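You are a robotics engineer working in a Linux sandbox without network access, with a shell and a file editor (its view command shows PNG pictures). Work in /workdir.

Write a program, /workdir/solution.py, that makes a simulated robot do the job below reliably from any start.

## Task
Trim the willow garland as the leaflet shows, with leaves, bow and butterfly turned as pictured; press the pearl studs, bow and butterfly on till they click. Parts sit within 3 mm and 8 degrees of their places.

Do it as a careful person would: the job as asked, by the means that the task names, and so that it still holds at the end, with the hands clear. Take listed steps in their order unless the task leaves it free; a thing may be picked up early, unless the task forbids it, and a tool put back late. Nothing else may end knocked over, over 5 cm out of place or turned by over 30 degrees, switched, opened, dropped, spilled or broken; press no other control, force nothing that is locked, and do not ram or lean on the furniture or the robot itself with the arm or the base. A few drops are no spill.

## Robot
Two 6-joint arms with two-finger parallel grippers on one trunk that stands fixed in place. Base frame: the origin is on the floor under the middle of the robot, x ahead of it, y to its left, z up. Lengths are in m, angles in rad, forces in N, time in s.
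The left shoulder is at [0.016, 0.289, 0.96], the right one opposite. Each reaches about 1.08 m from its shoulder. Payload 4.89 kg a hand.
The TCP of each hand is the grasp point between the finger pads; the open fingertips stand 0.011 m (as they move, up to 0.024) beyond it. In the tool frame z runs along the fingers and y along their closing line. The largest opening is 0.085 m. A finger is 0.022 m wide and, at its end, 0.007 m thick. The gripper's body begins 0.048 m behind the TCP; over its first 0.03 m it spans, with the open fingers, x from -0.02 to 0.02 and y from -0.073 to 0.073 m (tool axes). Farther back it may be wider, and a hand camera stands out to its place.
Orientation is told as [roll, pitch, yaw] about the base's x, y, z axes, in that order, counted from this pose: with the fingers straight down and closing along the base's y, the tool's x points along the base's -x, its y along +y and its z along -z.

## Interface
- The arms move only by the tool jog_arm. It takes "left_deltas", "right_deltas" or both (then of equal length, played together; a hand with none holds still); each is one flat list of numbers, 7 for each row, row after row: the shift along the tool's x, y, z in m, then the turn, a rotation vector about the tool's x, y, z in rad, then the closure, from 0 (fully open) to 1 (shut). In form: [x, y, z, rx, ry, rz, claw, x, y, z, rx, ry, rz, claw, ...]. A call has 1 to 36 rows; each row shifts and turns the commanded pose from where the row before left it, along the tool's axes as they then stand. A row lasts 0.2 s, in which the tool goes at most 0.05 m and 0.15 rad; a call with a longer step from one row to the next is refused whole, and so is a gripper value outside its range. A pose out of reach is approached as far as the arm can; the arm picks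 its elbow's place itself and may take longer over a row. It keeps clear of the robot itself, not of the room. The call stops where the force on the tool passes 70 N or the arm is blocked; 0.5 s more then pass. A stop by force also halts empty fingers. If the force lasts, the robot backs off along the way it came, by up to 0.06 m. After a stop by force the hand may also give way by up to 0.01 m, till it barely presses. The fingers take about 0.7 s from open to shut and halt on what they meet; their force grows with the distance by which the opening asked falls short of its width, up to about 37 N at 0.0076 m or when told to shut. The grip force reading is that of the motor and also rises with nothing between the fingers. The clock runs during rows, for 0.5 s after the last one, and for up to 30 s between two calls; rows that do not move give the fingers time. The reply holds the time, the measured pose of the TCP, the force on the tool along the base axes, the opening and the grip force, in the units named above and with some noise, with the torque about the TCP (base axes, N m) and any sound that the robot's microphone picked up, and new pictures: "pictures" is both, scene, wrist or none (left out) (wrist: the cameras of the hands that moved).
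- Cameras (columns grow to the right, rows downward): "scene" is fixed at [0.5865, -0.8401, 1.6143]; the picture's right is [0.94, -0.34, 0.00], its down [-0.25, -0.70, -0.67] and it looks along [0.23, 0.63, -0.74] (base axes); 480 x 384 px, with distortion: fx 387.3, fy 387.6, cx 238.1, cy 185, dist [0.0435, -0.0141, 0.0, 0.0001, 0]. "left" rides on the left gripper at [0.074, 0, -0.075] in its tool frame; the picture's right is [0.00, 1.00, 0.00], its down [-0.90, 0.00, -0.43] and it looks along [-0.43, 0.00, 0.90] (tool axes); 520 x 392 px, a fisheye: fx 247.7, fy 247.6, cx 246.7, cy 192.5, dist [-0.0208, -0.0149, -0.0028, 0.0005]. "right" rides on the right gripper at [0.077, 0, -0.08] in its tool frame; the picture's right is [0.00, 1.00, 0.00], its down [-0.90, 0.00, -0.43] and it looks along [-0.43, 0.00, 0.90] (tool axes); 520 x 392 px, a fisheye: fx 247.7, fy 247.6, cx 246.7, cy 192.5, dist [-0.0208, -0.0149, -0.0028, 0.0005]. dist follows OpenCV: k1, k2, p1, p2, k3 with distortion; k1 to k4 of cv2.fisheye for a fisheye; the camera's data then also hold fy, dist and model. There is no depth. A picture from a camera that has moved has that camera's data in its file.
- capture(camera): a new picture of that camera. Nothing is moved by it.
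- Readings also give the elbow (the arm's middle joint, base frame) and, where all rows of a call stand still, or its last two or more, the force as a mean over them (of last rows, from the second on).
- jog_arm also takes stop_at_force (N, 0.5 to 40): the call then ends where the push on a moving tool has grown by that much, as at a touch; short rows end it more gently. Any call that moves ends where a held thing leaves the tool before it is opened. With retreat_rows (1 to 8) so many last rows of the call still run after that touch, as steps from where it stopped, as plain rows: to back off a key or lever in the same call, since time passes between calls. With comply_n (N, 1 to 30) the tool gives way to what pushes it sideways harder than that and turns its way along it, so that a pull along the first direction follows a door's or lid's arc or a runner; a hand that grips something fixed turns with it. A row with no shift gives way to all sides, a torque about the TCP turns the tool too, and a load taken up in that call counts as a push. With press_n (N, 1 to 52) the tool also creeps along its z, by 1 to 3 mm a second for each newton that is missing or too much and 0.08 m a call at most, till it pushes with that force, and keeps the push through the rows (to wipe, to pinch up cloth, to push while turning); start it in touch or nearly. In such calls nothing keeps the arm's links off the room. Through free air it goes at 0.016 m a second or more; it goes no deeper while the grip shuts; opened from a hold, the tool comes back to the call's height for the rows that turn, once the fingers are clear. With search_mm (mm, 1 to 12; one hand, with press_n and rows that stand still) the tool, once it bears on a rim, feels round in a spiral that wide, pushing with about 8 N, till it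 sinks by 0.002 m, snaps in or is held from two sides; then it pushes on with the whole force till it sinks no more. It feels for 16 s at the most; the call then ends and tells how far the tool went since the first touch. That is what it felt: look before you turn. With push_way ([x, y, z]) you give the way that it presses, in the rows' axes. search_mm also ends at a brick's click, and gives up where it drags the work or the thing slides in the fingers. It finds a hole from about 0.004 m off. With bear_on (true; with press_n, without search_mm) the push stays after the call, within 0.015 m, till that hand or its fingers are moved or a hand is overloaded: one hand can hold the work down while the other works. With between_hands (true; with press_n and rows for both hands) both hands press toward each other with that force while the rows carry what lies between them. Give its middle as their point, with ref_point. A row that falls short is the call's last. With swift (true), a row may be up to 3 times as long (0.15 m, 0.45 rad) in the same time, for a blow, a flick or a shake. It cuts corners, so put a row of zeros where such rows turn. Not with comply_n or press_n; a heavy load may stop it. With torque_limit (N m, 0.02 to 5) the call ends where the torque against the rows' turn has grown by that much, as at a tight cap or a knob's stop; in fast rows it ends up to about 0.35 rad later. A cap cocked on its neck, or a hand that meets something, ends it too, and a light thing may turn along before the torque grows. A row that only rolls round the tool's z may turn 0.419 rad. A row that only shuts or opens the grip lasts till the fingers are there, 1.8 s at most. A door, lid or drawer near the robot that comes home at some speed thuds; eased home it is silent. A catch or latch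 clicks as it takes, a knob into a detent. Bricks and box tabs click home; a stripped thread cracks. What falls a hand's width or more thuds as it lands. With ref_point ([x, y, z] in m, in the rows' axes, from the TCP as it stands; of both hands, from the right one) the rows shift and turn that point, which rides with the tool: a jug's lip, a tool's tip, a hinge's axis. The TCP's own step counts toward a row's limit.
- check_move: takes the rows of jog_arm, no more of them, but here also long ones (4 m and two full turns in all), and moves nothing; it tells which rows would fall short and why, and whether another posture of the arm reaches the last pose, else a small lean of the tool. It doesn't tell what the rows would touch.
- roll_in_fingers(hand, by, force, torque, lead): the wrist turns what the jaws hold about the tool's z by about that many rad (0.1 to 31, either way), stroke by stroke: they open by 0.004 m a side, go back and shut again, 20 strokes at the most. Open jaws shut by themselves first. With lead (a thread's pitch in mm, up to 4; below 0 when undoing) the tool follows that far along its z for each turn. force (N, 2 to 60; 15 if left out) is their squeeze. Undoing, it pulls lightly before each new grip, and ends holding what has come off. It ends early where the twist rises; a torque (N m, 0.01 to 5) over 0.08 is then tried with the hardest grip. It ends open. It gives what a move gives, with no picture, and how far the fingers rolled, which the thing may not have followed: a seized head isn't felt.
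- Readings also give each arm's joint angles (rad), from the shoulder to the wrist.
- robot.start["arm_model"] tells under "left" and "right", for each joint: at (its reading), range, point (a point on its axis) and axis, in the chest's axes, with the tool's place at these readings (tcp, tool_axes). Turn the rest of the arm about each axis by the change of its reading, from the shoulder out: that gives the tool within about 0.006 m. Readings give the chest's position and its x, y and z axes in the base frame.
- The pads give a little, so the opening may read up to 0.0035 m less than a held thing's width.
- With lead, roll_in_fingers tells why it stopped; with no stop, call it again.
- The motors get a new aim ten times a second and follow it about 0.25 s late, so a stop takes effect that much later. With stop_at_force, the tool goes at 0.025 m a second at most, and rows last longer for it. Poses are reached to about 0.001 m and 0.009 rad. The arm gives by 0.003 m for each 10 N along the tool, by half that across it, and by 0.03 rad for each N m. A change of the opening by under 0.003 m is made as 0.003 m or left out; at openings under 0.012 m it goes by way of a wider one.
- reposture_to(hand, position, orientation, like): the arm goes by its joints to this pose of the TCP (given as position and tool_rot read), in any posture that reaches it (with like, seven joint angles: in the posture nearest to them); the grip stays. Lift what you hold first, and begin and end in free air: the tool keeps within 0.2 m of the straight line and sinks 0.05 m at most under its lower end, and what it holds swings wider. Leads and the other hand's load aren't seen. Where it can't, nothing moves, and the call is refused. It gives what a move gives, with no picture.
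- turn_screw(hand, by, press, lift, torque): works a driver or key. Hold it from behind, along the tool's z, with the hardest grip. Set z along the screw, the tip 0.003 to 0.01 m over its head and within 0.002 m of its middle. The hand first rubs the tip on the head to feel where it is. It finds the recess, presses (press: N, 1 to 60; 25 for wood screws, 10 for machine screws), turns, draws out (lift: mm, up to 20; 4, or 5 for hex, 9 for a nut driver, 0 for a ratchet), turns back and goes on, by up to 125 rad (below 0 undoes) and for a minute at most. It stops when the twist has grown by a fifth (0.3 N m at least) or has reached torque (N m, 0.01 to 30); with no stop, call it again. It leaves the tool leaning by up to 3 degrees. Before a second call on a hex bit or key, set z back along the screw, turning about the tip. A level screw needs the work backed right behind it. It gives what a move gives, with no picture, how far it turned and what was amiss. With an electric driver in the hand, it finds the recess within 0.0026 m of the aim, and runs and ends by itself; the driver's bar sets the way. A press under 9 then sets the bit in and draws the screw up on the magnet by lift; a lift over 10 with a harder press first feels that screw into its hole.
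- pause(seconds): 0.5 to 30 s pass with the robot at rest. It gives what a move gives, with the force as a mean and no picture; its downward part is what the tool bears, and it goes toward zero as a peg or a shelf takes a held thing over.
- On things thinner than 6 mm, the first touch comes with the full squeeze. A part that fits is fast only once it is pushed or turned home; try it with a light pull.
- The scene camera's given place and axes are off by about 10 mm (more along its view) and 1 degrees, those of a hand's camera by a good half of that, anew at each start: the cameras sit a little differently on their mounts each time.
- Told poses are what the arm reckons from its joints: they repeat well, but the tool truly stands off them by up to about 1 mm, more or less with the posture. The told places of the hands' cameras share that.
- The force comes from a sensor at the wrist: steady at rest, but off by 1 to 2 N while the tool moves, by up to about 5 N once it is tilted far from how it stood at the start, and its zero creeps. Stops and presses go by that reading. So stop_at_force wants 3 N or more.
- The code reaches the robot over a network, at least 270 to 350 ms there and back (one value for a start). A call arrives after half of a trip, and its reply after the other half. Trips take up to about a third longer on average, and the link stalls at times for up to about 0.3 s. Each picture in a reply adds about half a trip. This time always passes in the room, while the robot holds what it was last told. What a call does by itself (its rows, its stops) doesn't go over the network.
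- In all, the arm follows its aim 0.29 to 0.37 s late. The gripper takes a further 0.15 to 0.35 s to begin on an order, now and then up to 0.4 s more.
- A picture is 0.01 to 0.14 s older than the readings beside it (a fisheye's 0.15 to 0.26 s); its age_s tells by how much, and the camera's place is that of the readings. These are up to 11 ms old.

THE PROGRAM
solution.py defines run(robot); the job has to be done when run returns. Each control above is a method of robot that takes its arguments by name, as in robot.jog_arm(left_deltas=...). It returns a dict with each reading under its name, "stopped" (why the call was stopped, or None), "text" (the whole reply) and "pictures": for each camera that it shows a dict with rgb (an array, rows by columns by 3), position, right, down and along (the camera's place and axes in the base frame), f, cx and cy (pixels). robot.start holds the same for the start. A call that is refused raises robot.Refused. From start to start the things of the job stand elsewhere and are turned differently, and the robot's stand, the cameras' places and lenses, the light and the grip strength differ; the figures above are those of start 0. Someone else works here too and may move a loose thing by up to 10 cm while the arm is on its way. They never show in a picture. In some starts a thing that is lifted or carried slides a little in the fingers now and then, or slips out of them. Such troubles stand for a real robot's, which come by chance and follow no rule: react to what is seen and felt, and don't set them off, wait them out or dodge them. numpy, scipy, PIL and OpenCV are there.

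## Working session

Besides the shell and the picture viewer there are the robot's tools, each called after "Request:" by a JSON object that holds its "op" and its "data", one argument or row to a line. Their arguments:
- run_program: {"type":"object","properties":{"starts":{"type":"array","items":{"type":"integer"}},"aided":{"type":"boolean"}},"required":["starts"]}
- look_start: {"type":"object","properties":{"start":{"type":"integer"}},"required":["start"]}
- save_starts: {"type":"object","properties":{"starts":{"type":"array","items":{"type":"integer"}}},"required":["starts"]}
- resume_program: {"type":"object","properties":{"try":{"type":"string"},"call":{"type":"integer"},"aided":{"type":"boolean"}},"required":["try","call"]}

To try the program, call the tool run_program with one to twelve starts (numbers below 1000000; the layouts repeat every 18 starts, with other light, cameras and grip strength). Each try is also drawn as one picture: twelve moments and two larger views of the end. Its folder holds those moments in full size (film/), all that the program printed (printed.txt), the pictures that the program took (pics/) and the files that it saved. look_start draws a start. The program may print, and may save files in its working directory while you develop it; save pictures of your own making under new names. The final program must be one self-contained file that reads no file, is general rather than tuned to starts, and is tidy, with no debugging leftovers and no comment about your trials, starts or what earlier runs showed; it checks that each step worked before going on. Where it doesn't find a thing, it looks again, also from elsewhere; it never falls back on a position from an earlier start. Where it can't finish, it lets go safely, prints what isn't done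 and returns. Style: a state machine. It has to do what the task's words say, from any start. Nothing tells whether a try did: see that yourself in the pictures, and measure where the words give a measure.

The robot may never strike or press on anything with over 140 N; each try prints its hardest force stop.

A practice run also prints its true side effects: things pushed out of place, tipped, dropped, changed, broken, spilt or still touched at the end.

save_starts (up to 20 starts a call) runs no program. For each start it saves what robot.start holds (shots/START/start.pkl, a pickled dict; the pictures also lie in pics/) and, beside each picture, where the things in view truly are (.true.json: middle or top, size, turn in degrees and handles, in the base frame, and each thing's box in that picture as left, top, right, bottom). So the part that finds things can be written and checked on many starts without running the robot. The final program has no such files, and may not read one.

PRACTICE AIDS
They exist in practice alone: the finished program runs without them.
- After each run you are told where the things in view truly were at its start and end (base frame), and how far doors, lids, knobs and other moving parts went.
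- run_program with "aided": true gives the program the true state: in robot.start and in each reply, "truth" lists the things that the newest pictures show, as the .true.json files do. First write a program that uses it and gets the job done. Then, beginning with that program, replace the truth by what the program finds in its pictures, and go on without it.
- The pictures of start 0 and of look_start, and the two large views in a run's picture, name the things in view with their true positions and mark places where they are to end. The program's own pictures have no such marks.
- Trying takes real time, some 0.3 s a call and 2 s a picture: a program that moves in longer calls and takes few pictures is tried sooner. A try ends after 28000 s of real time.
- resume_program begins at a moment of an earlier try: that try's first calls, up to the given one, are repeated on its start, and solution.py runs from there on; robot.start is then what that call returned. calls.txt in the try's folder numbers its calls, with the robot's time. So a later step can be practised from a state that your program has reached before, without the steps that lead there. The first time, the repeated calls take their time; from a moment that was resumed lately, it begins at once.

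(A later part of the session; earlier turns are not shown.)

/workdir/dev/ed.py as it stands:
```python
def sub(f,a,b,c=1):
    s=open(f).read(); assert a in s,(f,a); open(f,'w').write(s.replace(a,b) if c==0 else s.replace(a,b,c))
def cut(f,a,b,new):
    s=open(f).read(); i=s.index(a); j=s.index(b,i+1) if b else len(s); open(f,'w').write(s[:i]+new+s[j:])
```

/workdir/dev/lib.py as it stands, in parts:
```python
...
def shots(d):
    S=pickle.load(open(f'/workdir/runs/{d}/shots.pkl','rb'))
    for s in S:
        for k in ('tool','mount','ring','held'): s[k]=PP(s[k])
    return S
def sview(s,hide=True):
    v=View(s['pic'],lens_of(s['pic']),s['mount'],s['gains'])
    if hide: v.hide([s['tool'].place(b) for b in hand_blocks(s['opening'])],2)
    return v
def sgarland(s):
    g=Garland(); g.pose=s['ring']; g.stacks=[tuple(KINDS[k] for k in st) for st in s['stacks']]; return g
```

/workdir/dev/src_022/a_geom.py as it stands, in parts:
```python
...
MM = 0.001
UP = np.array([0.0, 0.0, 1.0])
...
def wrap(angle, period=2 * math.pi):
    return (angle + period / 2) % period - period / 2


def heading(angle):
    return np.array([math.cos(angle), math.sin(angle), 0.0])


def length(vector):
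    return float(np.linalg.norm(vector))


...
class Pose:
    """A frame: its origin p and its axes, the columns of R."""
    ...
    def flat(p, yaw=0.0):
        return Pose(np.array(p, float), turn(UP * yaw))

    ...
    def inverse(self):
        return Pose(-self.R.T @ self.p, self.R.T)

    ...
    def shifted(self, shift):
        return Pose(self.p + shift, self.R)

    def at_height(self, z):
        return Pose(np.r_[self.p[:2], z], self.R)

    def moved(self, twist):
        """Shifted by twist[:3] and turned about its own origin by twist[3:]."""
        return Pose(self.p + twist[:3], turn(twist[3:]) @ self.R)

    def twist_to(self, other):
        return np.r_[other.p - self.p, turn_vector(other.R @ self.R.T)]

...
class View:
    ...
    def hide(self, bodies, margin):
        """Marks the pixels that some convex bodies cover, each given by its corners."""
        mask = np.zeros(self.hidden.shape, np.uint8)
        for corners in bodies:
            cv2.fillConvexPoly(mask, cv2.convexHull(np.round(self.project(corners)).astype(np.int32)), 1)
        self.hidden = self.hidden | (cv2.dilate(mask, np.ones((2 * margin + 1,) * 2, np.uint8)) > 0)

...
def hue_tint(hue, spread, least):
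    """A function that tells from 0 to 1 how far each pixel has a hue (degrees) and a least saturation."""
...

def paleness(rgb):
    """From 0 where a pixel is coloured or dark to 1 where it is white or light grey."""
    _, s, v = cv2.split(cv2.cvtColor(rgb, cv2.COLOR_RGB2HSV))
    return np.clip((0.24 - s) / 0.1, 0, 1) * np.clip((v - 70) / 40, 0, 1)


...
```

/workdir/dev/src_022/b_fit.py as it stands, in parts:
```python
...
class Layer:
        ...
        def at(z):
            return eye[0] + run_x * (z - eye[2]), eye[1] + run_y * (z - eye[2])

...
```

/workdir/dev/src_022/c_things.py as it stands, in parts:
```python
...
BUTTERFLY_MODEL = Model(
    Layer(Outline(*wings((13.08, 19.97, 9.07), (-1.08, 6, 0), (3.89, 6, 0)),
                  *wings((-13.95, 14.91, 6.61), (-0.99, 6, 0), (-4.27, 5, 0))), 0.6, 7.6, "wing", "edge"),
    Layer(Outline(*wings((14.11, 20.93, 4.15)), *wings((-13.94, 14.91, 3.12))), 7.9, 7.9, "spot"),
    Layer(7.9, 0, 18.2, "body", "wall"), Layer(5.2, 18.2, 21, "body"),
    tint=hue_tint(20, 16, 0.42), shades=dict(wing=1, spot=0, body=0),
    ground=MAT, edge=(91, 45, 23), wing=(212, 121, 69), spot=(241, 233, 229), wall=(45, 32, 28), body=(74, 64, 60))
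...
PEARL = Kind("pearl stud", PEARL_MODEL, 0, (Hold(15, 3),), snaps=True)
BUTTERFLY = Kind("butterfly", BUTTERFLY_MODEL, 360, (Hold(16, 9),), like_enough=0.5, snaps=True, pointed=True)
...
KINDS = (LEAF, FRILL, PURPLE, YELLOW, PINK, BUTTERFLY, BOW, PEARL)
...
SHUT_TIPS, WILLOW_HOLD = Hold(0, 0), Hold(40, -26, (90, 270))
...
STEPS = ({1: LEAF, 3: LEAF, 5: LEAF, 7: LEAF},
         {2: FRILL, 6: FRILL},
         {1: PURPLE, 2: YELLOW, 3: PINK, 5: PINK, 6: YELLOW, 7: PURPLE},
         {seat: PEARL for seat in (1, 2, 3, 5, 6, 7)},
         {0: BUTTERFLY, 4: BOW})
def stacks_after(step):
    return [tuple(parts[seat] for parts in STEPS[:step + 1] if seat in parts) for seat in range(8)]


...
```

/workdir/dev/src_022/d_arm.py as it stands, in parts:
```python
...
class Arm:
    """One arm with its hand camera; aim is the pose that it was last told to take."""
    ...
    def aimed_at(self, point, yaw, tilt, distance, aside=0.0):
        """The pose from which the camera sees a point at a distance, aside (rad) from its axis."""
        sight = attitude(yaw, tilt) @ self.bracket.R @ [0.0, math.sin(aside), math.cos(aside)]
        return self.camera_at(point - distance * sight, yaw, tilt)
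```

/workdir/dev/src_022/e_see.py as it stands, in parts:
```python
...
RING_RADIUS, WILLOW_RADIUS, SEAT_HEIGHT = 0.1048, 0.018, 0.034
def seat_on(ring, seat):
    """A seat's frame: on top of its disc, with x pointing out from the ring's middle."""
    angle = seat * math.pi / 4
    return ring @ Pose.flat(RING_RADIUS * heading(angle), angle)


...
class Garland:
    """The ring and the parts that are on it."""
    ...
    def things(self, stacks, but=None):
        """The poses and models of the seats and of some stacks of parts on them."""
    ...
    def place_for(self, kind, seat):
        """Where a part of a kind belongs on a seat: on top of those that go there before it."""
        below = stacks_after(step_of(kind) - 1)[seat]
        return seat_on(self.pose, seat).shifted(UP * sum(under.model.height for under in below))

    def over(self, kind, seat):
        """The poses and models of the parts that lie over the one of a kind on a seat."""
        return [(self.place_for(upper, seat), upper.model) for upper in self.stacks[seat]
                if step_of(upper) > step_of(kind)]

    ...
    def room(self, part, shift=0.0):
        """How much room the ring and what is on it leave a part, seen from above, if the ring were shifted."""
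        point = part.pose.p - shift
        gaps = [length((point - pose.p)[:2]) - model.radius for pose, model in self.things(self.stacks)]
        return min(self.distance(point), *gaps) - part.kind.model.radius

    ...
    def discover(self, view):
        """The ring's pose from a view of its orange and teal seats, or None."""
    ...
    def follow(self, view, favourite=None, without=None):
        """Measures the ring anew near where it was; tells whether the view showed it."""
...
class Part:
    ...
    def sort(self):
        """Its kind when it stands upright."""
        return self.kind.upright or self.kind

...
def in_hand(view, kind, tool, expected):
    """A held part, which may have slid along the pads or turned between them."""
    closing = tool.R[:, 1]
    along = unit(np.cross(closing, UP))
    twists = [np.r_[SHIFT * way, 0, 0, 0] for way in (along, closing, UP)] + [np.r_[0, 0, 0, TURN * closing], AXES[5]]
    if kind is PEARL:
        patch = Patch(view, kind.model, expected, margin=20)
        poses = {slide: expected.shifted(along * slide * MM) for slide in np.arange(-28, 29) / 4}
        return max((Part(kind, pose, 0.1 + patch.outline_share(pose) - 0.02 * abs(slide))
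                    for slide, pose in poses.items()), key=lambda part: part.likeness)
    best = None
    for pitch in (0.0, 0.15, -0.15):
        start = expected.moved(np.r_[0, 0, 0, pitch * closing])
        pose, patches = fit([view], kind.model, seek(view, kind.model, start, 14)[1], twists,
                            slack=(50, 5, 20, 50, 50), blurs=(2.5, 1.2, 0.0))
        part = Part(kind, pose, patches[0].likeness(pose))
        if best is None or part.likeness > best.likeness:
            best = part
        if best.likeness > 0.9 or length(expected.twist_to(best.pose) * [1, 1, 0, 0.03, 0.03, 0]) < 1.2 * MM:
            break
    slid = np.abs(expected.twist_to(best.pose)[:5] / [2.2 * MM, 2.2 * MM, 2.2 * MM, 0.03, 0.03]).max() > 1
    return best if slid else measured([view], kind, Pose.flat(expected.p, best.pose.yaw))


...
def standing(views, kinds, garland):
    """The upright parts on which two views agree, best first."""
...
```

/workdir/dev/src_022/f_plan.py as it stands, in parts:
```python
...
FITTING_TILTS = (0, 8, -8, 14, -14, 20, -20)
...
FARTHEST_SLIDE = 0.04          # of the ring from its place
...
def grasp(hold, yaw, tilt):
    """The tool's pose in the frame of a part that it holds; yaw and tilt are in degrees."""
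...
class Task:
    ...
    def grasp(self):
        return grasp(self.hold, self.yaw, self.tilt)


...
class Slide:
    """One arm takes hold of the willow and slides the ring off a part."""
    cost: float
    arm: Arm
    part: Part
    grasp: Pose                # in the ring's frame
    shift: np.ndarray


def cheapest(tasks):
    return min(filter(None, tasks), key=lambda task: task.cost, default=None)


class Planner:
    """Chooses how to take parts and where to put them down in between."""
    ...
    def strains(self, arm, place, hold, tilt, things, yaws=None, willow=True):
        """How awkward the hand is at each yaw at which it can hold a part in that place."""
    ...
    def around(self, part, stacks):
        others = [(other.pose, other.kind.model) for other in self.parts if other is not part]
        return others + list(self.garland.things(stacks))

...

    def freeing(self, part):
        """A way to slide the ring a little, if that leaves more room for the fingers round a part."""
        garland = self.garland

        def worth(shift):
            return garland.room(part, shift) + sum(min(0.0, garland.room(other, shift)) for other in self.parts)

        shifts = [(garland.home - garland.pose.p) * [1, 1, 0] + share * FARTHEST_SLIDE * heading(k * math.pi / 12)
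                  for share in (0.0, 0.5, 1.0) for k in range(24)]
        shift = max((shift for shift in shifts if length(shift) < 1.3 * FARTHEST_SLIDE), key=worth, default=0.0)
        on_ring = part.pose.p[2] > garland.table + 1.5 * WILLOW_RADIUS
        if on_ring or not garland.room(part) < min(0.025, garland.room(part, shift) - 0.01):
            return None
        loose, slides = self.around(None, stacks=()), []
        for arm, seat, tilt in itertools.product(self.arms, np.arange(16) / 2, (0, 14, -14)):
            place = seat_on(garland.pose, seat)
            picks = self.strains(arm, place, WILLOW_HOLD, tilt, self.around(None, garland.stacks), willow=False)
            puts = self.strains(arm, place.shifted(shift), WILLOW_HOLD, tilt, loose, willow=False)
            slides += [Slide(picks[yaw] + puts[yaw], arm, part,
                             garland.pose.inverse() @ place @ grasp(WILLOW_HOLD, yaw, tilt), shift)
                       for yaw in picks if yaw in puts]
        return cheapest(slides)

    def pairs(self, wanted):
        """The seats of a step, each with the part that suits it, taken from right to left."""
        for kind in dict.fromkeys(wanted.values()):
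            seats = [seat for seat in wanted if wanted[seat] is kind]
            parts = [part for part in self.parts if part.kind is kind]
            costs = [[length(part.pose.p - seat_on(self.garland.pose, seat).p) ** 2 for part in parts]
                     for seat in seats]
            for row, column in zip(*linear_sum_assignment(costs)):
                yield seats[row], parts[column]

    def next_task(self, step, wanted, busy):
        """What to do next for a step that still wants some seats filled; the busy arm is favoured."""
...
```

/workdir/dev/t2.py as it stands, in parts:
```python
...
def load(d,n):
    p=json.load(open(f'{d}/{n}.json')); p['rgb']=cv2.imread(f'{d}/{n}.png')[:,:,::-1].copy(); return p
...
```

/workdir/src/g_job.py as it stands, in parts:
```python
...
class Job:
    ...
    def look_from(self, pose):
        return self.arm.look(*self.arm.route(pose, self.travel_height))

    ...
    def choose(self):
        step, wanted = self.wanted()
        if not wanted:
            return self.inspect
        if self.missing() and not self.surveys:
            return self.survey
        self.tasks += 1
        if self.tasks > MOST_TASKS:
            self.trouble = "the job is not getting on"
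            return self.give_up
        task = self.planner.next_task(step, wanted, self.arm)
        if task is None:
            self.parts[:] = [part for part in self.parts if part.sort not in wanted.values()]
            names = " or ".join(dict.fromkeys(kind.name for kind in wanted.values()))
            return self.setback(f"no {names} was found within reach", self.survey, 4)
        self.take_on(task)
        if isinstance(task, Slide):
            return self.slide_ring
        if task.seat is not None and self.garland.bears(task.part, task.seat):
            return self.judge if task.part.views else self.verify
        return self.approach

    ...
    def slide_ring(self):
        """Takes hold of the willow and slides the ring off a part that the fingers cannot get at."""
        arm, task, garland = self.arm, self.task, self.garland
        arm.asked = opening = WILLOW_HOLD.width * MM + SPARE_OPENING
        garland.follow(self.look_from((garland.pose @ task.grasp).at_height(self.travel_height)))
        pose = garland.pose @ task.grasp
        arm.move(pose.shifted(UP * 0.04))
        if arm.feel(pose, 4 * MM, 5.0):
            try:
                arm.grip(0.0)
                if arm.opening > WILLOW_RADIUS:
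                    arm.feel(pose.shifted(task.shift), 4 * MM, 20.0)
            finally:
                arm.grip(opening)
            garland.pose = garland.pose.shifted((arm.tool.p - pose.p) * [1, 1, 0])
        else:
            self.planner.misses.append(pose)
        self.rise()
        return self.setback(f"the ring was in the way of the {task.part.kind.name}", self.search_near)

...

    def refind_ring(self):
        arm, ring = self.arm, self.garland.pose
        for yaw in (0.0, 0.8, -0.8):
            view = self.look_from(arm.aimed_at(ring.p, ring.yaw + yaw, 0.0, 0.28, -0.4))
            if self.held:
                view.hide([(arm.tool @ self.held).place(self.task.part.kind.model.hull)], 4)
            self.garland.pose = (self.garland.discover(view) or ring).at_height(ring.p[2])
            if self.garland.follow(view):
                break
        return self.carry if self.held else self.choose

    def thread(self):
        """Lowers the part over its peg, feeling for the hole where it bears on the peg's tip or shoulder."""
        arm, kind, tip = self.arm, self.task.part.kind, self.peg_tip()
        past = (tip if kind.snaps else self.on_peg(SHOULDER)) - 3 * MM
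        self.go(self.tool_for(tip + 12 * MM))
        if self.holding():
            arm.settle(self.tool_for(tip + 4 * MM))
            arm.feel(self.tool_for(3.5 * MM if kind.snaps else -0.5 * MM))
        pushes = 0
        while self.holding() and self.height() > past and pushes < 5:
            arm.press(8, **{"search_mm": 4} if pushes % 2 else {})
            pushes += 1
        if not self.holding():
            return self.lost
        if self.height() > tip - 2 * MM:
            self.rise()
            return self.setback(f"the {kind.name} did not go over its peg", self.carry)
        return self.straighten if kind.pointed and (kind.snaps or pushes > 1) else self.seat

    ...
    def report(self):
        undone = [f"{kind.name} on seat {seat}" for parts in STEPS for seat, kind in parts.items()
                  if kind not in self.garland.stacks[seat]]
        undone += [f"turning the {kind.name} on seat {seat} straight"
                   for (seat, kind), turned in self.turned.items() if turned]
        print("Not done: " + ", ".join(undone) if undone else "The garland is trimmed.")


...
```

```bash
cd /workdir; cat > /tmp/e4.py <<'EOF'
exec(open("dev/ed.py").read())
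sub("src/a_geom.py", '''def paleness(rgb):''', '''def vivid_orange(rgb):
    """Full on orange paint, and weak on the dull brown of willow, which has the same hue."""
    return hue_tint(20, 16, 0.42)(rgb) * np.clip((rgb[..., 0] - rgb[..., 2]) / 120, 0, 1)


def paleness(rgb):''')
sub("src/c_things.py", "tint=hue_tint(20, 16, 0.42), shades", "tint=vivid_orange, shades")
sub("src/e_see.py", '''    for pitch in (0.0, 0.15, -0.15):
        start = expected.moved(np.r_[0, 0, 0, pitch * closing])
''', '''    for pitch, spin in ((0.0, 0.0), (0.15, 0.0), (-0.15, 0.0), (0.0, 0.2), (0.0, -0.2)):
        start = expected.moved(np.r_[0, 0, 0, pitch * closing + spin * UP])
''')
sub("src/e_see.py", '''        if best.likeness > 0.9 or length(expected.twist_to(best.pose) * [1, 1, 0, 0.03, 0.03, 0]) < 1.2 * MM:
            break
''', '''        as_expected = length(expected.twist_to(best.pose) * [1, 1, 0, 0.03, 0.03, 0]) < 1.2 * MM
        if best.likeness > (0.6 if as_expected else 0.9):
            break
''')
EOF
python /tmp/e4.py
cat > dev/t47.py <<'EOF'
exec(open('/workdir/dev/lib.py').read())
if sys.argv[1]=='far':
  for d in sorted(glob.glob('runs/01[56]_*')+glob.glob('runs/02[013]_*')):
    d=d[5:]; S=shots(d); C=[s for s in S if s['state']=='calibrate']; g=sgarland(C[-1]); o=[]
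    for tint in (hue_tint(20,16,0.42),vivid_orange):
        BUTTERFLY_MODEL.tint=tint
        F=[p for k in (6,18) for p in standing([sview(s) for s in C[k:k+6]],[BUTTERFLY],g)]
        o.append(' '.join('%.2f'%p.likeness for p in F))
    print(d[-9:],' -> '.join(o),end='; ',flush=True)
else:
  for d in sorted(glob.glob('runs/023_start*')):
    d=d[5:]; S=shots(d); F=[int(x) for x in re.findall(r'@@ FALSE (\S+)',open(f'runs/{d}/trace.txt').read())]
    first=[i for i,s in enumerate(S) if s['state']=='straighten' and S[i-1]['state']!='straighten']
    for i,f in zip(first,F):
        s=S[i]; kind=KINDS[s['task']['kind']]; v=sview(s); E=s['tool']@s['held']; o=[]
        for a in (-20,-13,-6,0,6,13,20):
            p=in_hand(v,kind,s['tool'],E@Pose.flat([0,0,0],math.radians(a-f))); o.append('%+5.1f(%.2f)'%(math.degrees(wrap(p.pose.yaw-E.yaw))+f,p.likeness))
        print(d[4:],kind.name[:3],*o,flush=True)
EOF
(timeout 560 python dev/t47.py far > /tmp/far.txt 2>&1 &) ; timeout 560 python dev/t47.py near; sleep 20; cat /tmp/far.txt
```

```text
start2001 bow  +0.2(0.91)  +0.2(0.91)  +0.2(0.91)  +0.2(0.91)  +0.2(0.91)  +0.2(0.91)  +0.2(0.91)
start2001 but -12.0(0.42)  -0.1(0.77)  -0.1(0.77)  -0.1(0.77)  -0.1(0.77)  -0.1(0.77)  -0.1(0.77)
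start2002 bow  -0.0(0.90)  -0.0(0.90)  -0.0(0.90)  -0.1(0.90)  -0.1(0.90)  -0.0(0.90)  -0.0(0.90)
start2002 but  +0.1(0.96)  +0.1(0.96)  +0.1(0.96)  +0.1(0.96)  +0.1(0.96)  +0.1(0.96)  +0.1(0.96)
start2003 bow  -0.0(0.93)  -0.0(0.93)  -0.0(0.93)  -0.0(0.93)  -0.0(0.93)  -0.0(0.93)  -0.0(0.93)
start2003 but  +0.4(0.91)  +0.4(0.91)  +0.4(0.91)  +0.4(0.91)  +0.4(0.91)  +0.4(0.91)  +0.4(0.91)
start2004 bow  -0.5(0.89)  -0.5(0.89)  -0.5(0.89)  -0.5(0.89)  -0.5(0.89)  -0.5(0.89)  -0.5(0.89)
start2004 but  +0.8(0.90)  +0.8(0.90)  +0.8(0.90)  +0.8(0.90)  +0.8(0.90)  +0.8(0.90)  +0.8(0.90)
start2005 bow  -0.2(0.88)  -0.2(0.88)  -0.2(0.88)  -0.2(0.88)  -0.2(0.88)  -0.3(0.89)  -0.2(0.88)
start2005 but  -1.8(0.56)  -0.2(0.72)  +0.0(0.72)  +0.2(0.72)  +0.2(0.72)  +0.2(0.72) +39.7(0.28)
start2006 bow  -0.1(0.91)  -0.1(0.91)  -0.1(0.91)  -0.1(0.91)  -0.1(0.91)  -0.1(0.91)  -0.1(0.91)
start2006 but -11.4(0.46)  +0.2(0.76)  +0.1(0.76)  +0.1(0.76)  +0.1(0.76)  +0.1(0.76)  +0.0(0.76)
start2009 bow  +0.2(0.90)  +0.2(0.90)  +0.2(0.90)  +0.2(0.90)  +0.2(0.90)  +0.2(0.90)  +0.2(0.90)
start2009 but -16.2(0.36)  -0.2(0.79)  -0.2(0.79)  -0.2(0.79)  -0.2(0.78)  -0.2(0.79) +10.7(0.53)
start2010 bow  +0.1(0.92)  +0.1(0.92)  +0.1(0.92)  +0.1(0.92)  +0.1(0.92)  +0.1(0.92)  +0.1(0.92)
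start2010 but -14.5(0.53)  -0.1(0.84)  -0.2(0.84)  -0.2(0.84)  -0.2(0.84)  -0.2(0.84)  -0.2(0.84)
start2011 bow  +0.4(0.90)  -0.5(0.91)  -0.5(0.91)  -0.5(0.91)  +0.4(0.90)  +0.4(0.90)  +0.4(0.90)
start2011 but -24.9(0.38)  -0.1(0.81)  -0.1(0.81)  -0.1(0.81)  -0.1(0.81)  -0.1(0.81) +14.3(0.55)
start71 bow  +0.1(0.92)  +0.1(0.92)  +0.1(0.92)  +0.1(0.92)  +0.1(0.92)  +0.1(0.92)  +0.1(0.92)
start71 but  +0.3(0.74)  +0.3(0.74)  +0.3(0.74)  +0.3(0.74)  +0.3(0.74)  +0.3(0.74)  +7.8(0.56)
5_start56 0.90 0.65 -> 0.91 0.65; 5_start62 0.91 -> 0.93; 5_start63 0.85 -> 0.90; 5_start68 0.85 0.54 -> 0.86; 5_start71 0.70 -> 0.70; 5_start72 0.83 0.81 -> 0.85 0.83; 5_start73 0.91 -> 0.92; 5_start75 0.87 0.81 -> 0.88 0.81; 5_start76 0.86 -> 0.87; 5_start78 0.83 -> 0.87; 5_start82 0.86 -> 0.87; 5_start84 0.92 -> 0.94; start1001 0.88 -> 0.90; start1002 0.91 0.72 -> 0.92 0.73; start1003 0.81 -> 0.82; start1004 0.80 -> 0.82; start1005 0.87 -> 0.90; start1006 0.88 0.77 -> 0.89 0.79; start1007 0.88 -> 0.89; start1008 0.87 0.57 -> 0.87 0.59; start1009 0.87 -> 0.88; start1010 0.87 0.67 -> 0.88 0.66; start1011 0.88 0.71 -> 0.89 0.71; start1013 0.82 -> 0.82; _start100 0.91 -> 0.94; 0_start91 0.86 -> 0.87; 0_start94 0.86 -> 0.86; _start107 0.94 -> 0.96; _start113 0.87 -> 0.87; _start118 0.86 -> 0.88; start2001 0.91 0.77 -> 0.92 0.77; start2002 0.91 -> 0.92; start2003 0.85 -> 0.85; start2004 0.87 -> 0.90; start2005 0.80 -> 0.81; start2006 0.88 -> 0.91; start2009 0.83 -> 0.85; start2010 0.92 0.70 -> 0.93 0.69; start2011 0.80 -> 0.81; 3_start71 0.70 -> 0.70; 
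```

```bash
cd /workdir; cat > dev/t48.py <<'EOF'
exec(open('/workdir/dev/lib.py').read())
for d in ('015_start56','015_start72','015_start75','016_start1002','016_start1006','016_start1008','016_start1010','016_start1011','023_start2001','023_start2010'):
    S=shots(d); C=[s for s in S if s['state']=='calibrate']; g=sgarland(C[-1])
    print(d,*['%d: %.2f %s'%(k,p.likeness,np.round(p.pose.p[:2],3)) for k in (6,18) for p in standing([sview(s) for s in C[k:k+6]],[BUTTERFLY],g)])
EOF
python dev/t48.py; sed -n '/ring is not where/,+12p' runs/023_start2003/trace.txt | cut -c1-160; grep -B8 "ring is not where" runs/023_start2003/trace.txt | cut -c1-160
```

```text
015_start56 6: 0.91 [ 0.991 -0.247] 18: 0.65 [ 0.992 -0.244]
015_start72 6: 0.85 [ 0.866 -0.347] 18: 0.83 [ 0.868 -0.347]
015_start75 6: 0.88 [ 0.896 -0.292] 18: 0.81 [ 0.895 -0.29 ]
016_start1002 6: 0.92 [ 0.848 -0.414] 18: 0.73 [ 0.848 -0.414]
016_start1006 6: 0.89 [ 0.887 -0.273] 18: 0.79 [ 0.886 -0.273]
016_start1008 6: 0.87 [ 0.866 -0.346] 18: 0.59 [ 0.868 -0.347]
016_start1010 6: 0.88 [ 0.991 -0.245] 18: 0.66 [ 0.993 -0.245]
016_start1011 6: 0.89 [ 0.895 -0.29 ] 18: 0.71 [ 0.896 -0.289]
023_start2001 6: 0.92 [ 0.895 -0.291] 18: 0.77 [ 0.898 -0.291]
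023_start2010 6: 0.93 [ 0.849 -0.414] 18: 0.69 [ 0.85  -0.413]
  !! the ring is not where it was
  refind_ring
     s28 ring True 6 (0.0,0.6) -0.1deg
  carry
     s29 hand 0.96 x0.1 z0.0 p0.0 y0.1
     s29 ring True 5 (0.0,0.3) -0.0deg
  thread
@@ FALSE -4
     #38 {'stop_at_force': 4.0} h8.1 (0.4,-0.1) w19.5 F [0.0, 0.0, 0.0] touch
     #39 {'press_n': 8} h1.1 (0.1,-0.0) w19.5 F [-0.0, 0.0, 6.0] 
  straighten
     s30 hand 0.93 x-0.0 z0.0 p-0.1 y4.0
     s31 hand 0.93 x0.0 z0.0 p-0.0 y0.1
     s25 fit 0.96 (0.3,0.4) -0.1deg
  descend
     #30 {'stop_at_force': 5.0} z34.8 w32.4 F [0.0, 0.0, 0.0] 
     s26 fit 0.95 (0.2,0.2) -0.3deg
  close
  carry
     s27 hand 0.96 x0.2 z0.0 p-0.1 y1.0
     s27 ring False 5 (0.0,0.0) 0.0deg
  !! the ring is not where it was
```

```bash
cd /workdir; cat > dev/t49.py <<'EOF'
exec(open('/workdir/dev/lib.py').read())
class R: start=pickle.load(open('/workdir/shots/0/start.pkl','rb'))
arms=[Arm(R,h) for h in ('right','left')]
for x in (0.70,0.74,0.83,0.85,0.87,0.89,0.91,0.93):
    row=[]
    for y in (-0.2,-0.14,-0.08,-0.02,0.06):
        g=Garland(); g.pose=Pose.flat([x,y,0.774],math.radians(10)); pl=Planner(arms,g,[]); bad=[]
        for step,parts in enumerate(STEPS):
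            st=stacks_after(step)
            for seat,kind in parts.items():
                h=kind.holds[0]
                if not any(pl.strains(a,g.place_for(kind,seat),h,t,list(g.things(st,seat)),willow=False) for t in FITTING_TILTS if abs(t)<=h.steepest for a in arms): bad.append(kind.name[:2]+str(seat))
        row.append(','.join(bad) or 'ok')
    print(x,*['%-22s'%r for r in row],flush=True)
EOF
python dev/t49.py; grep -l "ring is not where" runs/*/trace.txt runs/*/printed.txt | head -20
```

```text
0.7 ok                     ok                     ok                     ok                     ok                    
0.74 ok                     ok                     ok                     ok                     ok                    
0.83 ok                     ok                     ok                     ok                     pu7                   
0.85 ok                     ok                     pu1                    ok                     pu7                   
0.87 ok                     pu1                    pu1                    le1,pu7,bu0            pu7                   
0.89 ok                     pu1                    pu1,pu7,bu0            le1,le7,pu1,pu7,bu0    le7,pu7,pe7           
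0.91 pu1,pu7                pu1,pu7,bu0            le1,le7,pu1,pu7,pe1,bu0 le1,le7,pu1,pu7,pe7,bu0 le1,le7,pu1,ye6,pu7,pe7,bu0
0.93 pu1,pu7,bu0            le1,le7,pu1,pu7,pe1,bu0 le1,le7,pu1,pu7,pe1,pe7,bu0 le1,le7,pu1,pu7,pe1,pe7,bu0 le1,le7,pu1,ye6,pu7,pe7,bu0
runs/009_start25/trace.txt
runs/014_start63/trace.txt
runs/023_start2003/trace.txt
runs/009_start25/printed.txt
runs/014_start63/printed.txt
runs/023_start2003/printed.txt
```

```bash
cd /workdir; for d in 009_start25 014_start63; do echo "## $d"; grep -n -B14 -A8 "ring is not where" runs/$d/trace.txt | cut -c1-170 | head -60; done; echo; python - <<'EOF'
import glob,re
for f in sorted(glob.glob('runs/01[2-6]*/trace.txt')+glob.glob('runs/02[013]*/trace.txt')):
    t=open(f).read(); n=0; out=[]
    for blk in re.split(r'\n(?=== )',t):
        m=re.match(r'== (\d+)s (\w+) ([a-z ]+) \(',blk)
        if not m: continue
        n+=1
        for x in re.findall(r'!! (the [a-z ]*(?:not where it was|has moved|did not come down|did not close)[a-z ]*)',blk): out.append('%d:%ss %s'%(n,m.group(1),x.replace('the ','').replace('fingers did not ','!')))
    if out: print(f.split('/')[1],out)
EOF
```

```text
## 009_start25
20-     s28 fit 0.95 (-0.5,0.1) 0.1deg
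21-  close
22-  carry
23-     s29 fit 0.88 (-0.6,-0.6) 0.3deg
24-     s29 ring True 4 (1.1,2.7) 0.2deg
25-  thread
26-     #46 {'stop_at_force': 4.0} h2.9 (-0.2,0.2) w20.4 F [-0.0, -0.0, 2.0] stopped in row 13 (right hand): the force on the tool changed by as much as was asked; the co
27-     #47 {'press_n': 8, 'search_mm': 4} h2.7 (0.1,0.1) w20.4 F [-2.0, -4.0, 10.0] 
28-     #48 {'press_n': 8, 'search_mm': 4} h2.8 (-0.2,0.4) w20.4 F [-0.0, 3.0, 8.0] 
29-     #49 {'press_n': 8, 'search_mm': 4} h2.8 (0.1,0.3) w20.4 F [-0.0, -4.0, 8.0] 
30-  !! the leaf pair did not go over its peg
31-  carry
32-     s30 fit 0.78 (-0.1,-0.1) -0.5deg
33-     s30 ring False 4 (0.0,0.0) 0.0deg
34:  !! the ring is not where it was
35-  refind_ring
36-     s31 ring False 5 (0.0,0.0) 0.0deg
37-     s32 ring False 4 (0.0,0.0) 0.0deg
38-     s33 ring False 4 (0.0,0.0) 0.0deg
39-  carry
40-     s34 fit 0.79 (-0.0,-0.1) -0.2deg
41-     s34 ring False 4 (0.0,0.0) 0.0deg
42:  !! the ring is not where it was
43-  refind_ring
44-     s35 ring False 5 (0.0,0.0) 0.0deg
45-     s36 ring False 4 (0.0,0.0) 0.0deg
46-     s37 ring False 4 (0.0,0.0) 0.0deg
47-  carry
48-     s38 fit 0.80 (0.0,-0.0) -0.1deg
49-     s38 ring False 4 (0.0,0.0) 0.0deg
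50:  !! the ring is not where it was
51-  refind_ring
52-     s39 ring False 5 (0.0,0.0) 0.0deg
53-     s40 ring False 4 (0.0,0.0) 0.0deg
54-     s41 ring False 4 (0.0,0.0) 0.0deg
55-  carry
56-     s42 fit 0.81 (-0.0,0.1) 0.1deg
57-     s42 ring False 4 (0.0,0.0) 0.0deg
58:  !! the ring is not where it was
59-  refind_ring
60-     s43 ring False 5 (0.0,0.0) 0.0deg
61-     s44 ring False 4 (0.0,0.0) 0.0deg
62-     s45 ring False 4 (0.0,0.0) 0.0deg
63-  carry
64-     s46 fit 0.83 (-0.4,-0.7) -2.1deg
65-     s46 ring False 4 (0.0,0.0) 0.0deg
66:  !! the ring is not where it was
67-  refind_ring
68-     s47 ring False 5 (0.0,0.0) 0.0deg
69-     s48 ring False 4 (0.0,0.0) 0.0deg
70-     s49 ring False 4 (0.0,0.0) 0.0deg
71-  carry
72-     s50 fit 0.85 (0.0,-0.0) 0.0deg
73-     s50 ring False 4 (0.0,0.0) 0.0deg
74:  !! the ring is not where it was
75-  refind_ring
76-     s51 ring False 5 (0.0,0.0) 0.0deg
77-     s52 ring False 4 (0.0,0.0) 0.0deg
78-     s53 ring False 4 (0.0,0.0) 0.0deg
79-  carry
## 014_start63
322-  !! the lying pearl stud had to be set straight
323-  search_near
324-     s100 ring False 8 (0.0,0.0) 0.0deg
325-     s97-100 sought [pearl stud 0.84 (852.1,-94.5) z0 lean0 yaw0] 8s
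326-  choose
327-== 732s left pearl stud (859.2,301.2) seat 1 yaw 0 tilt 0 spin 290  cost 0.0
328-     s101 fit 0.98 (-0.4,0.2) 0.0deg
329-  descend
330-     #254 {'stop_at_force': 5.0} z26.8 w27.2 F [0.0, -1.0, 1.0] 
331-     s102 fit 0.90 (0.8,0.2) 0.0deg
332-  close
333-  carry
334-     s103 hand 1.00 x0.4 z0.0 p0.0 y0.0
335-     s103 ring False 5 (0.0,0.0) 0.0deg
336:  !! the ring is not where it was
337-  give_up
338-     #259 {'stop_at_force': 4.0} h0.1 (0.5,-1.2) w14.8 F [-0.0, 0.0, 1.0] touch
339-  finish
340-  report
341-end 759s

014_start43 ['7:330s !come down round lace frill']
014_start56 ['24:888s butterfly is not where it was']
014_start59 ['2:161s !come down round leaf pair', '24:887s bow is not where it was']
014_start62 ['17:608s pearl stud is not where it was']
014_start63 ['18:640s pearl stud is not where it was', '19:655s lying pearl stud has moved', '20:667s lying pearl stud has moved', '22:732s ring is not where it was']
014_start67 ['9:380s !come down round purple flower']
014_start69 ['23:788s pearl stud is not where it was']
014_start70 ['11:458s !come down round purple flower']
015_start62 ['4:230s !come down round leaf pair']
015_start63 ['5:274s !come down round lace frill']
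015_start84 ['6:281s !come down round lace frill']
016_start1003 ['2:189s !come down round leaf pair']
016_start1005 ['11:463s !come down round pink flower']
016_start1008 ['2:185s !come down round leaf pair']
016_start1009 ['21:769s !come down round butterfly']
016_start1013 ['12:469s !come down round purple flower']
020_start100 ['15:560s !close on lying pearl stud']
020_start94 ['6:305s !come down round lace frill']
021_start107 ['1:123s !come down round leaf pair']
023_start2001 ['2:193s !come down round butterfly']
023_start2003 ['1:125s ring is not where it was']
```

```bash
cd /workdir; cat > /tmp/e5.py <<'EOF'
exec(open("dev/ed.py").read())
F="src/f_plan.py"; G="src/g_job.py"
sub(F, '''    """One arm takes hold of the willow and slides the ring off a part."""''',
       '''    """One arm takes hold of the willow and slides the ring, for the sake of a part."""''')
cut(F, "    def freeing(self, part):", "    def pairs(self, wanted):", '''    def sliding(self, part, shift):
        """The best way to take hold of the willow and slide the ring by a shift."""
        garland, loose, slides = self.garland, self.around(None, stacks=()), []
        for arm, seat, tilt in itertools.product(self.arms, np.arange(16) / 2, (0, 14, -14)):
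            place = seat_on(garland.pose, seat)
            picks = self.strains(arm, place, WILLOW_HOLD, tilt, self.around(None, garland.stacks), willow=False)
            puts = self.strains(arm, place.shifted(shift), WILLOW_HOLD, tilt, loose, willow=False)
            slides += [Slide(picks[yaw] + puts[yaw], arm, part,
                             garland.pose.inverse() @ place @ grasp(WILLOW_HOLD, yaw, tilt), shift)
                       for yaw in picks if yaw in puts]
        return cheapest(slides)

    def crowding(self, shift):
        """How far the ring would run into the loose parts, all told, if it were shifted."""
        return sum(max(0.0, -self.garland.room(part, shift)) for part in self.parts)

    def freeing(self, part):
        """A way to slide the ring a little, if that leaves more room for the fingers round a part."""
        garland = self.garland
        shifts = [(garland.home - garland.pose.p) * [1, 1, 0] + share * FARTHEST_SLIDE * heading(k * math.pi / 12)
                  for share in (0.0, 0.5, 1.0) for k in range(24)]
        shift = max((shift for shift in shifts if length(shift) < 1.3 * FARTHEST_SLIDE),
                    key=lambda shift: garland.room(part, shift) - self.crowding(shift), default=0.0)
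        on_ring = part.pose.p[2] > garland.table + 1.5 * WILLOW_RADIUS
        helps = garland.room(part) < min(0.025, garland.room(part, shift) - 0.01)
        return self.sliding(part, shift) if helps and not on_ring else None

    def seats_in_reach(self, shift):
        """Whether the hands could put on all the parts that the ring still lacks, if it were shifted."""
        def in_reach(place, hold):
            return any(self.strains(arm, place, hold, tilt, (), willow=False)
                       for tilt in FITTING_TILTS if abs(tilt) <= hold.steepest for arm in self.arms)

        return all(in_reach(self.garland.place_for(kind, seat).shifted(shift), kind.holds[0])
                   for seat, kind in self.garland.lacking())

    def fetching(self):
        """A way to slide the ring nearer, if it has been moved out of reach."""
        if self.seats_in_reach(0.0) or not self.parts:
            return None
        shifts = [-0.01 * count * heading(k * math.pi / 8) for count in range(2, 11) for k in range(-3, 4)]
        shifts.sort(key=lambda shift: length(shift) + 5 * (self.crowding(shift / 2) + self.crowding(shift)))
        shift = next((shift for shift in shifts if self.seats_in_reach(shift + 0.01 * heading(0))), None)
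        return None if shift is None else self.sliding(self.parts[0], shift)

''')
sub("src/e_see.py", '''    def over(self, kind, seat):''', '''    def lacking(self):
        """The seats and kinds of the parts that are not on it yet."""
        return [(seat, kind) for parts in STEPS for seat, kind in parts.items() if kind not in self.stacks[seat]]

    def over(self, kind, seat):''')
sub(G, '''        undone = [f"{kind.name} on seat {seat}" for parts in STEPS for seat, kind in parts.items()
                  if kind not in self.garland.stacks[seat]]
''', '''        undone = [f"{kind.name} on seat {seat}" for seat, kind in self.garland.lacking()]
''')
sub(G, '''        task = self.planner.next_task(step, wanted, self.arm)
''', '''        fetch = self.planner.fetching()
        if fetch:
            self.garland.home = self.garland.pose.p + fetch.shift
        task = fetch or self.planner.next_task(step, wanted, self.arm)
''')
sub(G, '''        """Takes hold of the willow and slides the ring off a part that the fingers cannot get at."""''',
       '''        """Takes hold of the willow and slides the ring: into reach, or off a part that lies too close to it."""''')
sub(G, '''f"the ring was in the way of the {task.part.kind.name}", self.search_near)''', '''"the ring had to be slid aside", self.search_near)''')
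cut(G, "    def refind_ring(self):", "    def thread(self):", '''    def refind_ring(self):
        """Looks for the ring from farther off; its home goes with it, since someone else has moved it."""
        arm, garland, ring = self.arm, self.garland, self.garland.pose
        for yaw, aside in itertools.product((0.0, 0.8, -0.8), (-0.4, -0.1)):
            view = self.look_from(arm.aimed_at(ring.p, ring.yaw + yaw, 0.0, 0.28 + 0.005 * self.setbacks, aside))
            if self.held:
                view.hide([(arm.tool @ self.held).place(self.task.part.kind.model.hull)], 4)
            garland.pose = (garland.discover(view) or ring).at_height(ring.p[2])
            if garland.follow(view):
                break
        garland.home = garland.home + garland.pose.p - ring.p
        return self.carry if self.held else self.choose

''')
EOF
python /tmp/e5.py; sed -n '/def aimed_at/,$p' src/d_arm.py; cat > dev/t50.py <<'EOF'
exec(open('/workdir/dev/lib.py').read())
class R: start=pickle.load(open('/workdir/shots/0/start.pkl','rb'))
arms=[Arm(R,h) for h in ('right','left')]
for x in (0.80,0.83,0.85,0.87,0.90):
    row=[]
    for y in (-0.14,-0.08,-0.02,0.06):
        g=Garland(); g.pose=Pose.flat([x,y,0.774],math.radians(10)); pl=Planner(arms,g,[Part(PEARL,Pose.flat([0.6,0.3,0.74]))]); t0=time.time()
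        s=pl.fetching(); row.append(('%s %s'%(s.arm.name[0],np.round(s.shift[:2]*1e3)) if s else 'none')+' %.1fs'%(time.time()-t0))
    print(x,*['%-22s'%r for r in row],flush=True)
EOF
python dev/t50.py; awk 'length>118{print FILENAME": "FNR}' src/*.py
```

```text
    def aimed_at(self, point, yaw, tilt, distance, aside=0.0):
        """The pose from which the camera sees a point at a distance, aside (rad) from its axis."""
        sight = attitude(yaw, tilt) @ self.bracket.R @ [0.0, math.sin(aside), math.cos(aside)]
        return self.camera_at(point - distance * sight, yaw, tilt)
0.8 none 0.1s              none 0.0s              none 0.0s              none 0.1s             
0.83 none 0.0s              none 0.0s              none 0.1s              l [-14.  14.] 0.2s    
0.85 none 0.1s              r [-8. 18.] 0.2s       none 0.1s              l [-28.  28.] 0.4s    
0.87 r [-18.   8.] 0.2s     r [-28.  11.] 0.3s     r [-28.  11.] 0.2s     l [-42.  42.] 0.7s    
0.9 r [-37. -15.] 0.4s     r [-55.  23.] 0.5s     r [-46. -19.] 0.2s     l [-74. -31.] 0.7s    
```

```bash
cd /workdir; ls; ls dev src; wc -l src/*.py; cat dev/build.sh; cat dev/hook.py; cat dev/scen6.py
```

```text
dev
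pics
runs
shots
solution.py
src
start0
trace.txt
v
dev:
build.sh
cal_1.pkl
cal_7.pkl
e1.py
e2.py
e3.py
e4.py
e5.py
e6.py
e7.py
e8.py
ed.py
fin.py
fin2.py
geo.py
geo2.py
geo3.py
hook.py
kin.py
lib.py
mont.py
mount0_left.pkl
mount0_right.pkl
mv.py
par.sh
parts_1.pkl
parts_12.pkl
parts_13.pkl
parts_15.pkl
parts_2.pkl
parts_3.pkl
parts_4.pkl
parts_5.pkl
parts_6.pkl
parts_7.pkl
parts_8.pkl
parts_9.pkl
parts_t40.pkl
pearls.pkl
sc.py
scen1.py
scen2.py
scen3.py
scen4.py
scen5.py
scen6.py
sh.py
showlog.py
sight_1.pkl
sight_7.pkl
src_010
src_011
src_015
src_017
src_022
st.py
t1.py
t10.py
t11.py
t12.py
t13.py
t14.py
t15.py
t16.py
t17.py
t18.py
t19.py
t2.py
t20.py
t21.py
t22.py
t23.py
t24.py
t25.py
t26.py
t27.py
t28.py
t29.py
t3.py
t30.py
t31.py
t32.py
t33.py
t34.py
t4.py
t40.py
t41.py
t42.py
t43.py
t44.py
t45.py
t46.pkl
t46.py
t47.py
t48.py
t49.py
t5.py
t50.py
t6.py
t7.py
t8.py
t9.py
tr.py
tt.py
unused.py
x.py

src:
a_geom.py
b_fit.py
c_things.py
d_arm.py
e_see.py
f_plan.py
g_job.py
   238 src/a_geom.py
   294 src/b_fit.py
   151 src/c_things.py
   221 src/d_arm.py
   465 src/e_see.py
   310 src/f_plan.py
   577 src/g_job.py
  2256 total
cd /workdir; if [ "$1" = final ]; then cat src/*.py > solution.py; else cat src/*.py dev/hook.py > solution.py; fi; python -m pyflakes solution.py 2>/dev/null | head; python -c "import solution"; rm -rf __pycache__


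import pickle, time, traceback
LOG = open("trace.txt", "w", buffering=1)
def say(*a): print(*a, file=LOG)
def mm(v): return "(" + ",".join("%.1f" % (1000 * x) for x in v) + ")"
def dumpP(p): return None if p is None else (p.p, p.R)
SHOTS, CALLS = [], [0]
_play, _look = Arm.play, Arm.look
def play(self, rows, **o):
    CALLS[0] += 1
    try: r = _play(self, rows, **o)
    except Halted as e:
        say("     #%d HALT" % CALLS[0], str(e)[:200], "z%.1f w%.1f" % (1000 * (self.tool.p[2] - 0.74), 1000 * self.opening), mm(self.tool.p[:2]), *re.findall(r"heard:.*", self.reply["text"])); raise
    t = self.reply["text"]
    heard = re.findall(r"heard:.*", t)
    if self.reply["stopped"] or heard or "press_n" in o or "stop_at_force" in o or "torque_limit" in o:
        j = JOB; h = "h%.1f %s" % (1000 * j.height(), mm((self.tool @ j.held).p[:2] - j.goal().p[:2])) if j.held else "z%.1f" % (1000 * (self.tool.p[2] - j.garland.table))
        say("     #%d" % CALLS[0], {k: v for k, v in o.items() if k != "push_way"}, h, "w%.1f" % (1000 * self.opening), "F", np.round(self.reply[self.name + "_ft_force"]).tolist(), re.sub(r"stopped in row \d+ \(\w+ hand\): |; the commanded.*", "", self.reply["stopped"] or "").replace("the force on the tool changed by as much as was asked", "touch").replace("it sank and bears again, or is held from two sides", "sank")[:130], *heard)
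    return r
def look(self, *g):
    v = _look(self, *g); j = JOB; t = j.task
    SHOTS.append(dict(state=STATE, hand=self.name, pic=self.reply["pictures"].get(self.name), tool=dumpP(self.tool), mount=dumpP(self.mount), gains=self.gains, opening=self.opening, t=self.reply["time"],
                      ring=dumpP(j.garland.pose), stacks=[[KINDS.index(k) for k in s] for s in j.garland.stacks], held=dumpP(j.held),
                      task=t and dict(kind=(KINDS+FALLEN).index(t.part.kind), pose=dumpP(t.part.pose), **{k: getattr(t, k, None) for k in ("seat", "yaw", "tilt", "spin")})))
    return v
Arm.play, Arm.look = play, look
_measured, _follow = measured, Garland.follow
def measured(views, kind, pose, *a):
    p = _measured(views, kind, pose, *a)
    if STATE in ("approach", "descend", "verify"):
        say("     s%d fit %.2f" % (len(SHOTS) - 1, p.likeness), mm((p.pose.p - pose.p)[:2]), "%.1fdeg" % math.degrees(wrap(p.pose.yaw - pose.yaw)))
    return p
def follow(self, view, *a, **k):
    old = self.pose; r = _follow(self, view, *a, **k)
    say("     s%d ring" % (len(SHOTS) - 1), r, len(self.in_sight(view, self.pose)), mm((self.pose.p - old.p)[:2]), "%.1fdeg" % math.degrees(wrap(self.pose.yaw - old.yaw)))
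    return r
Garland.follow = follow
_in_hand = in_hand
def in_hand(view, kind, tool, P):
    Q = _in_hand(view, kind, tool, P); y = tool.R[:, 1]; x = np.cross(y, UP); t = P.twist_to(Q.pose)
    say("     s%d hand %.2f x%.1f z%.1f p%.1f y%.1f" % (len(SHOTS) - 1, Q.likeness, t[:3] @ x * 1e3, t[2] * 1e3, math.degrees(t[3:] @ y), math.degrees(t[5])))
    return Q
_sought = sought
def sought(views, kind, g, *a):
    t0 = time.process_time(); F = _sought(views, kind, g, *a)
    say("     s%d-%d sought" % (len(SHOTS) - len(views), len(SHOTS) - 1), *['[%s %.2f %s z%.0f lean%.0f yaw%.0f]' % (p.kind.name, p.likeness, mm(p.pose.p[:2]), 1000 * (p.pose.p[2] - g.table), math.degrees(p.pose.lean), math.degrees(p.pose.yaw)) for p in F], "%.0fs" % (time.process_time() - t0))
    return F
_covered = covered
def covered(views, kind, seat, g):
    L = _covered(views, kind, seat, g); say("     leaf%d %.2f %.1fdeg" % (seat, L.likeness, math.degrees(wrap(L.pose.yaw - seat_on(g.pose, seat).yaw))))
    return L
_setback = Job.setback
def setback(self, trouble, *a):
    say("  !! " + trouble[:100]); return _setback(self, trouble, *a)
Job.setback = setback
def run(robot):
    global JOB, STATE
    JOB = j = Job(robot); state = j.find_ring
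    try:
        while state:
            STATE = state.__name__; t = j.task
            if STATE == "approach":
                say("== %.0fs" % max(a.reply.get("time", 0) for a in j.arms), t.arm.name, t.part.kind.name, mm(t.part.pose.p[:2]), "seat", t.seat, "yaw", t.yaw, "tilt", t.tilt, "spin", t.spin, "to %s yaw%.0f lean%.0f" % (mm(t.place.p[:2]), math.degrees(t.place.yaw), math.degrees(t.place.lean)) if t.place else "", "cost %.1f" % t.cost)
            elif STATE == "align": say("== ALIGN", t.arm.name, t.part.kind.name, "seat", t.seat, "offset", t.hold.offset, "yaw", t.yaw, "tilt", t.tilt, "cost %.1f" % t.cost)
            elif STATE == "slide_ring": say("== SLIDE", t.arm.name, t.part.kind.name, mm(t.part.pose.p[:2]), "hold", mm(t.grasp.p), "shift", mm(t.shift[:2]), "cost %.1f" % t.cost, "room %.0f" % (1000 * j.garland.room(t.part)))
            else: say("  " + STATE)
            state = SCENARIO(j, state) if "SCENARIO" in globals() else j.step(state)
            if STATE == "calibrate": say("   ", mm(j.garland.pose.p), mm(j.arm.mount.p), [(p.kind.name[:4], round(p.likeness, 2)) for p in j.parts if p.likeness < 0.8], {k.name: n for k, n in j.missing().items()})
    except Exception:
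        say(traceback.format_exc()); print(traceback.format_exc()[-400:])
    say("end %.0fs" % j.arm.reply["time"]); pickle.dump(SHOTS, open("shots.pkl", "wb"))


import random
PLAN = None
def only_last(self):
    w = {seat: kind for seat, kind in STEPS[4].items() if kind not in self.garland.stacks[seat]}
    return (4, w) if w else (None, {})
Job.wanted = only_last
def SCENARIO(j, state):
    """Only bow and butterfly, with a false idea of how they are turned in the fingers."""
    global PLAN, RNG
    name = state.__name__
    if PLAN is None:
        RNG = random.Random(int(abs(j.arms[0].tool.p[0] * 1e5)) + int(j.arms[0].view.rgb.sum()) % 1000); PLAN = 1
    if name == "inspect": return j.finish
    if name == "thread":
        d = RNG.choice((0, 0, 4, -4, 7, -7, 12, -12)); say("@@ FALSE", d)
        j.held = j.held @ Pose.flat([0, 0, 0], math.radians(d))
    return j.step(state)
```

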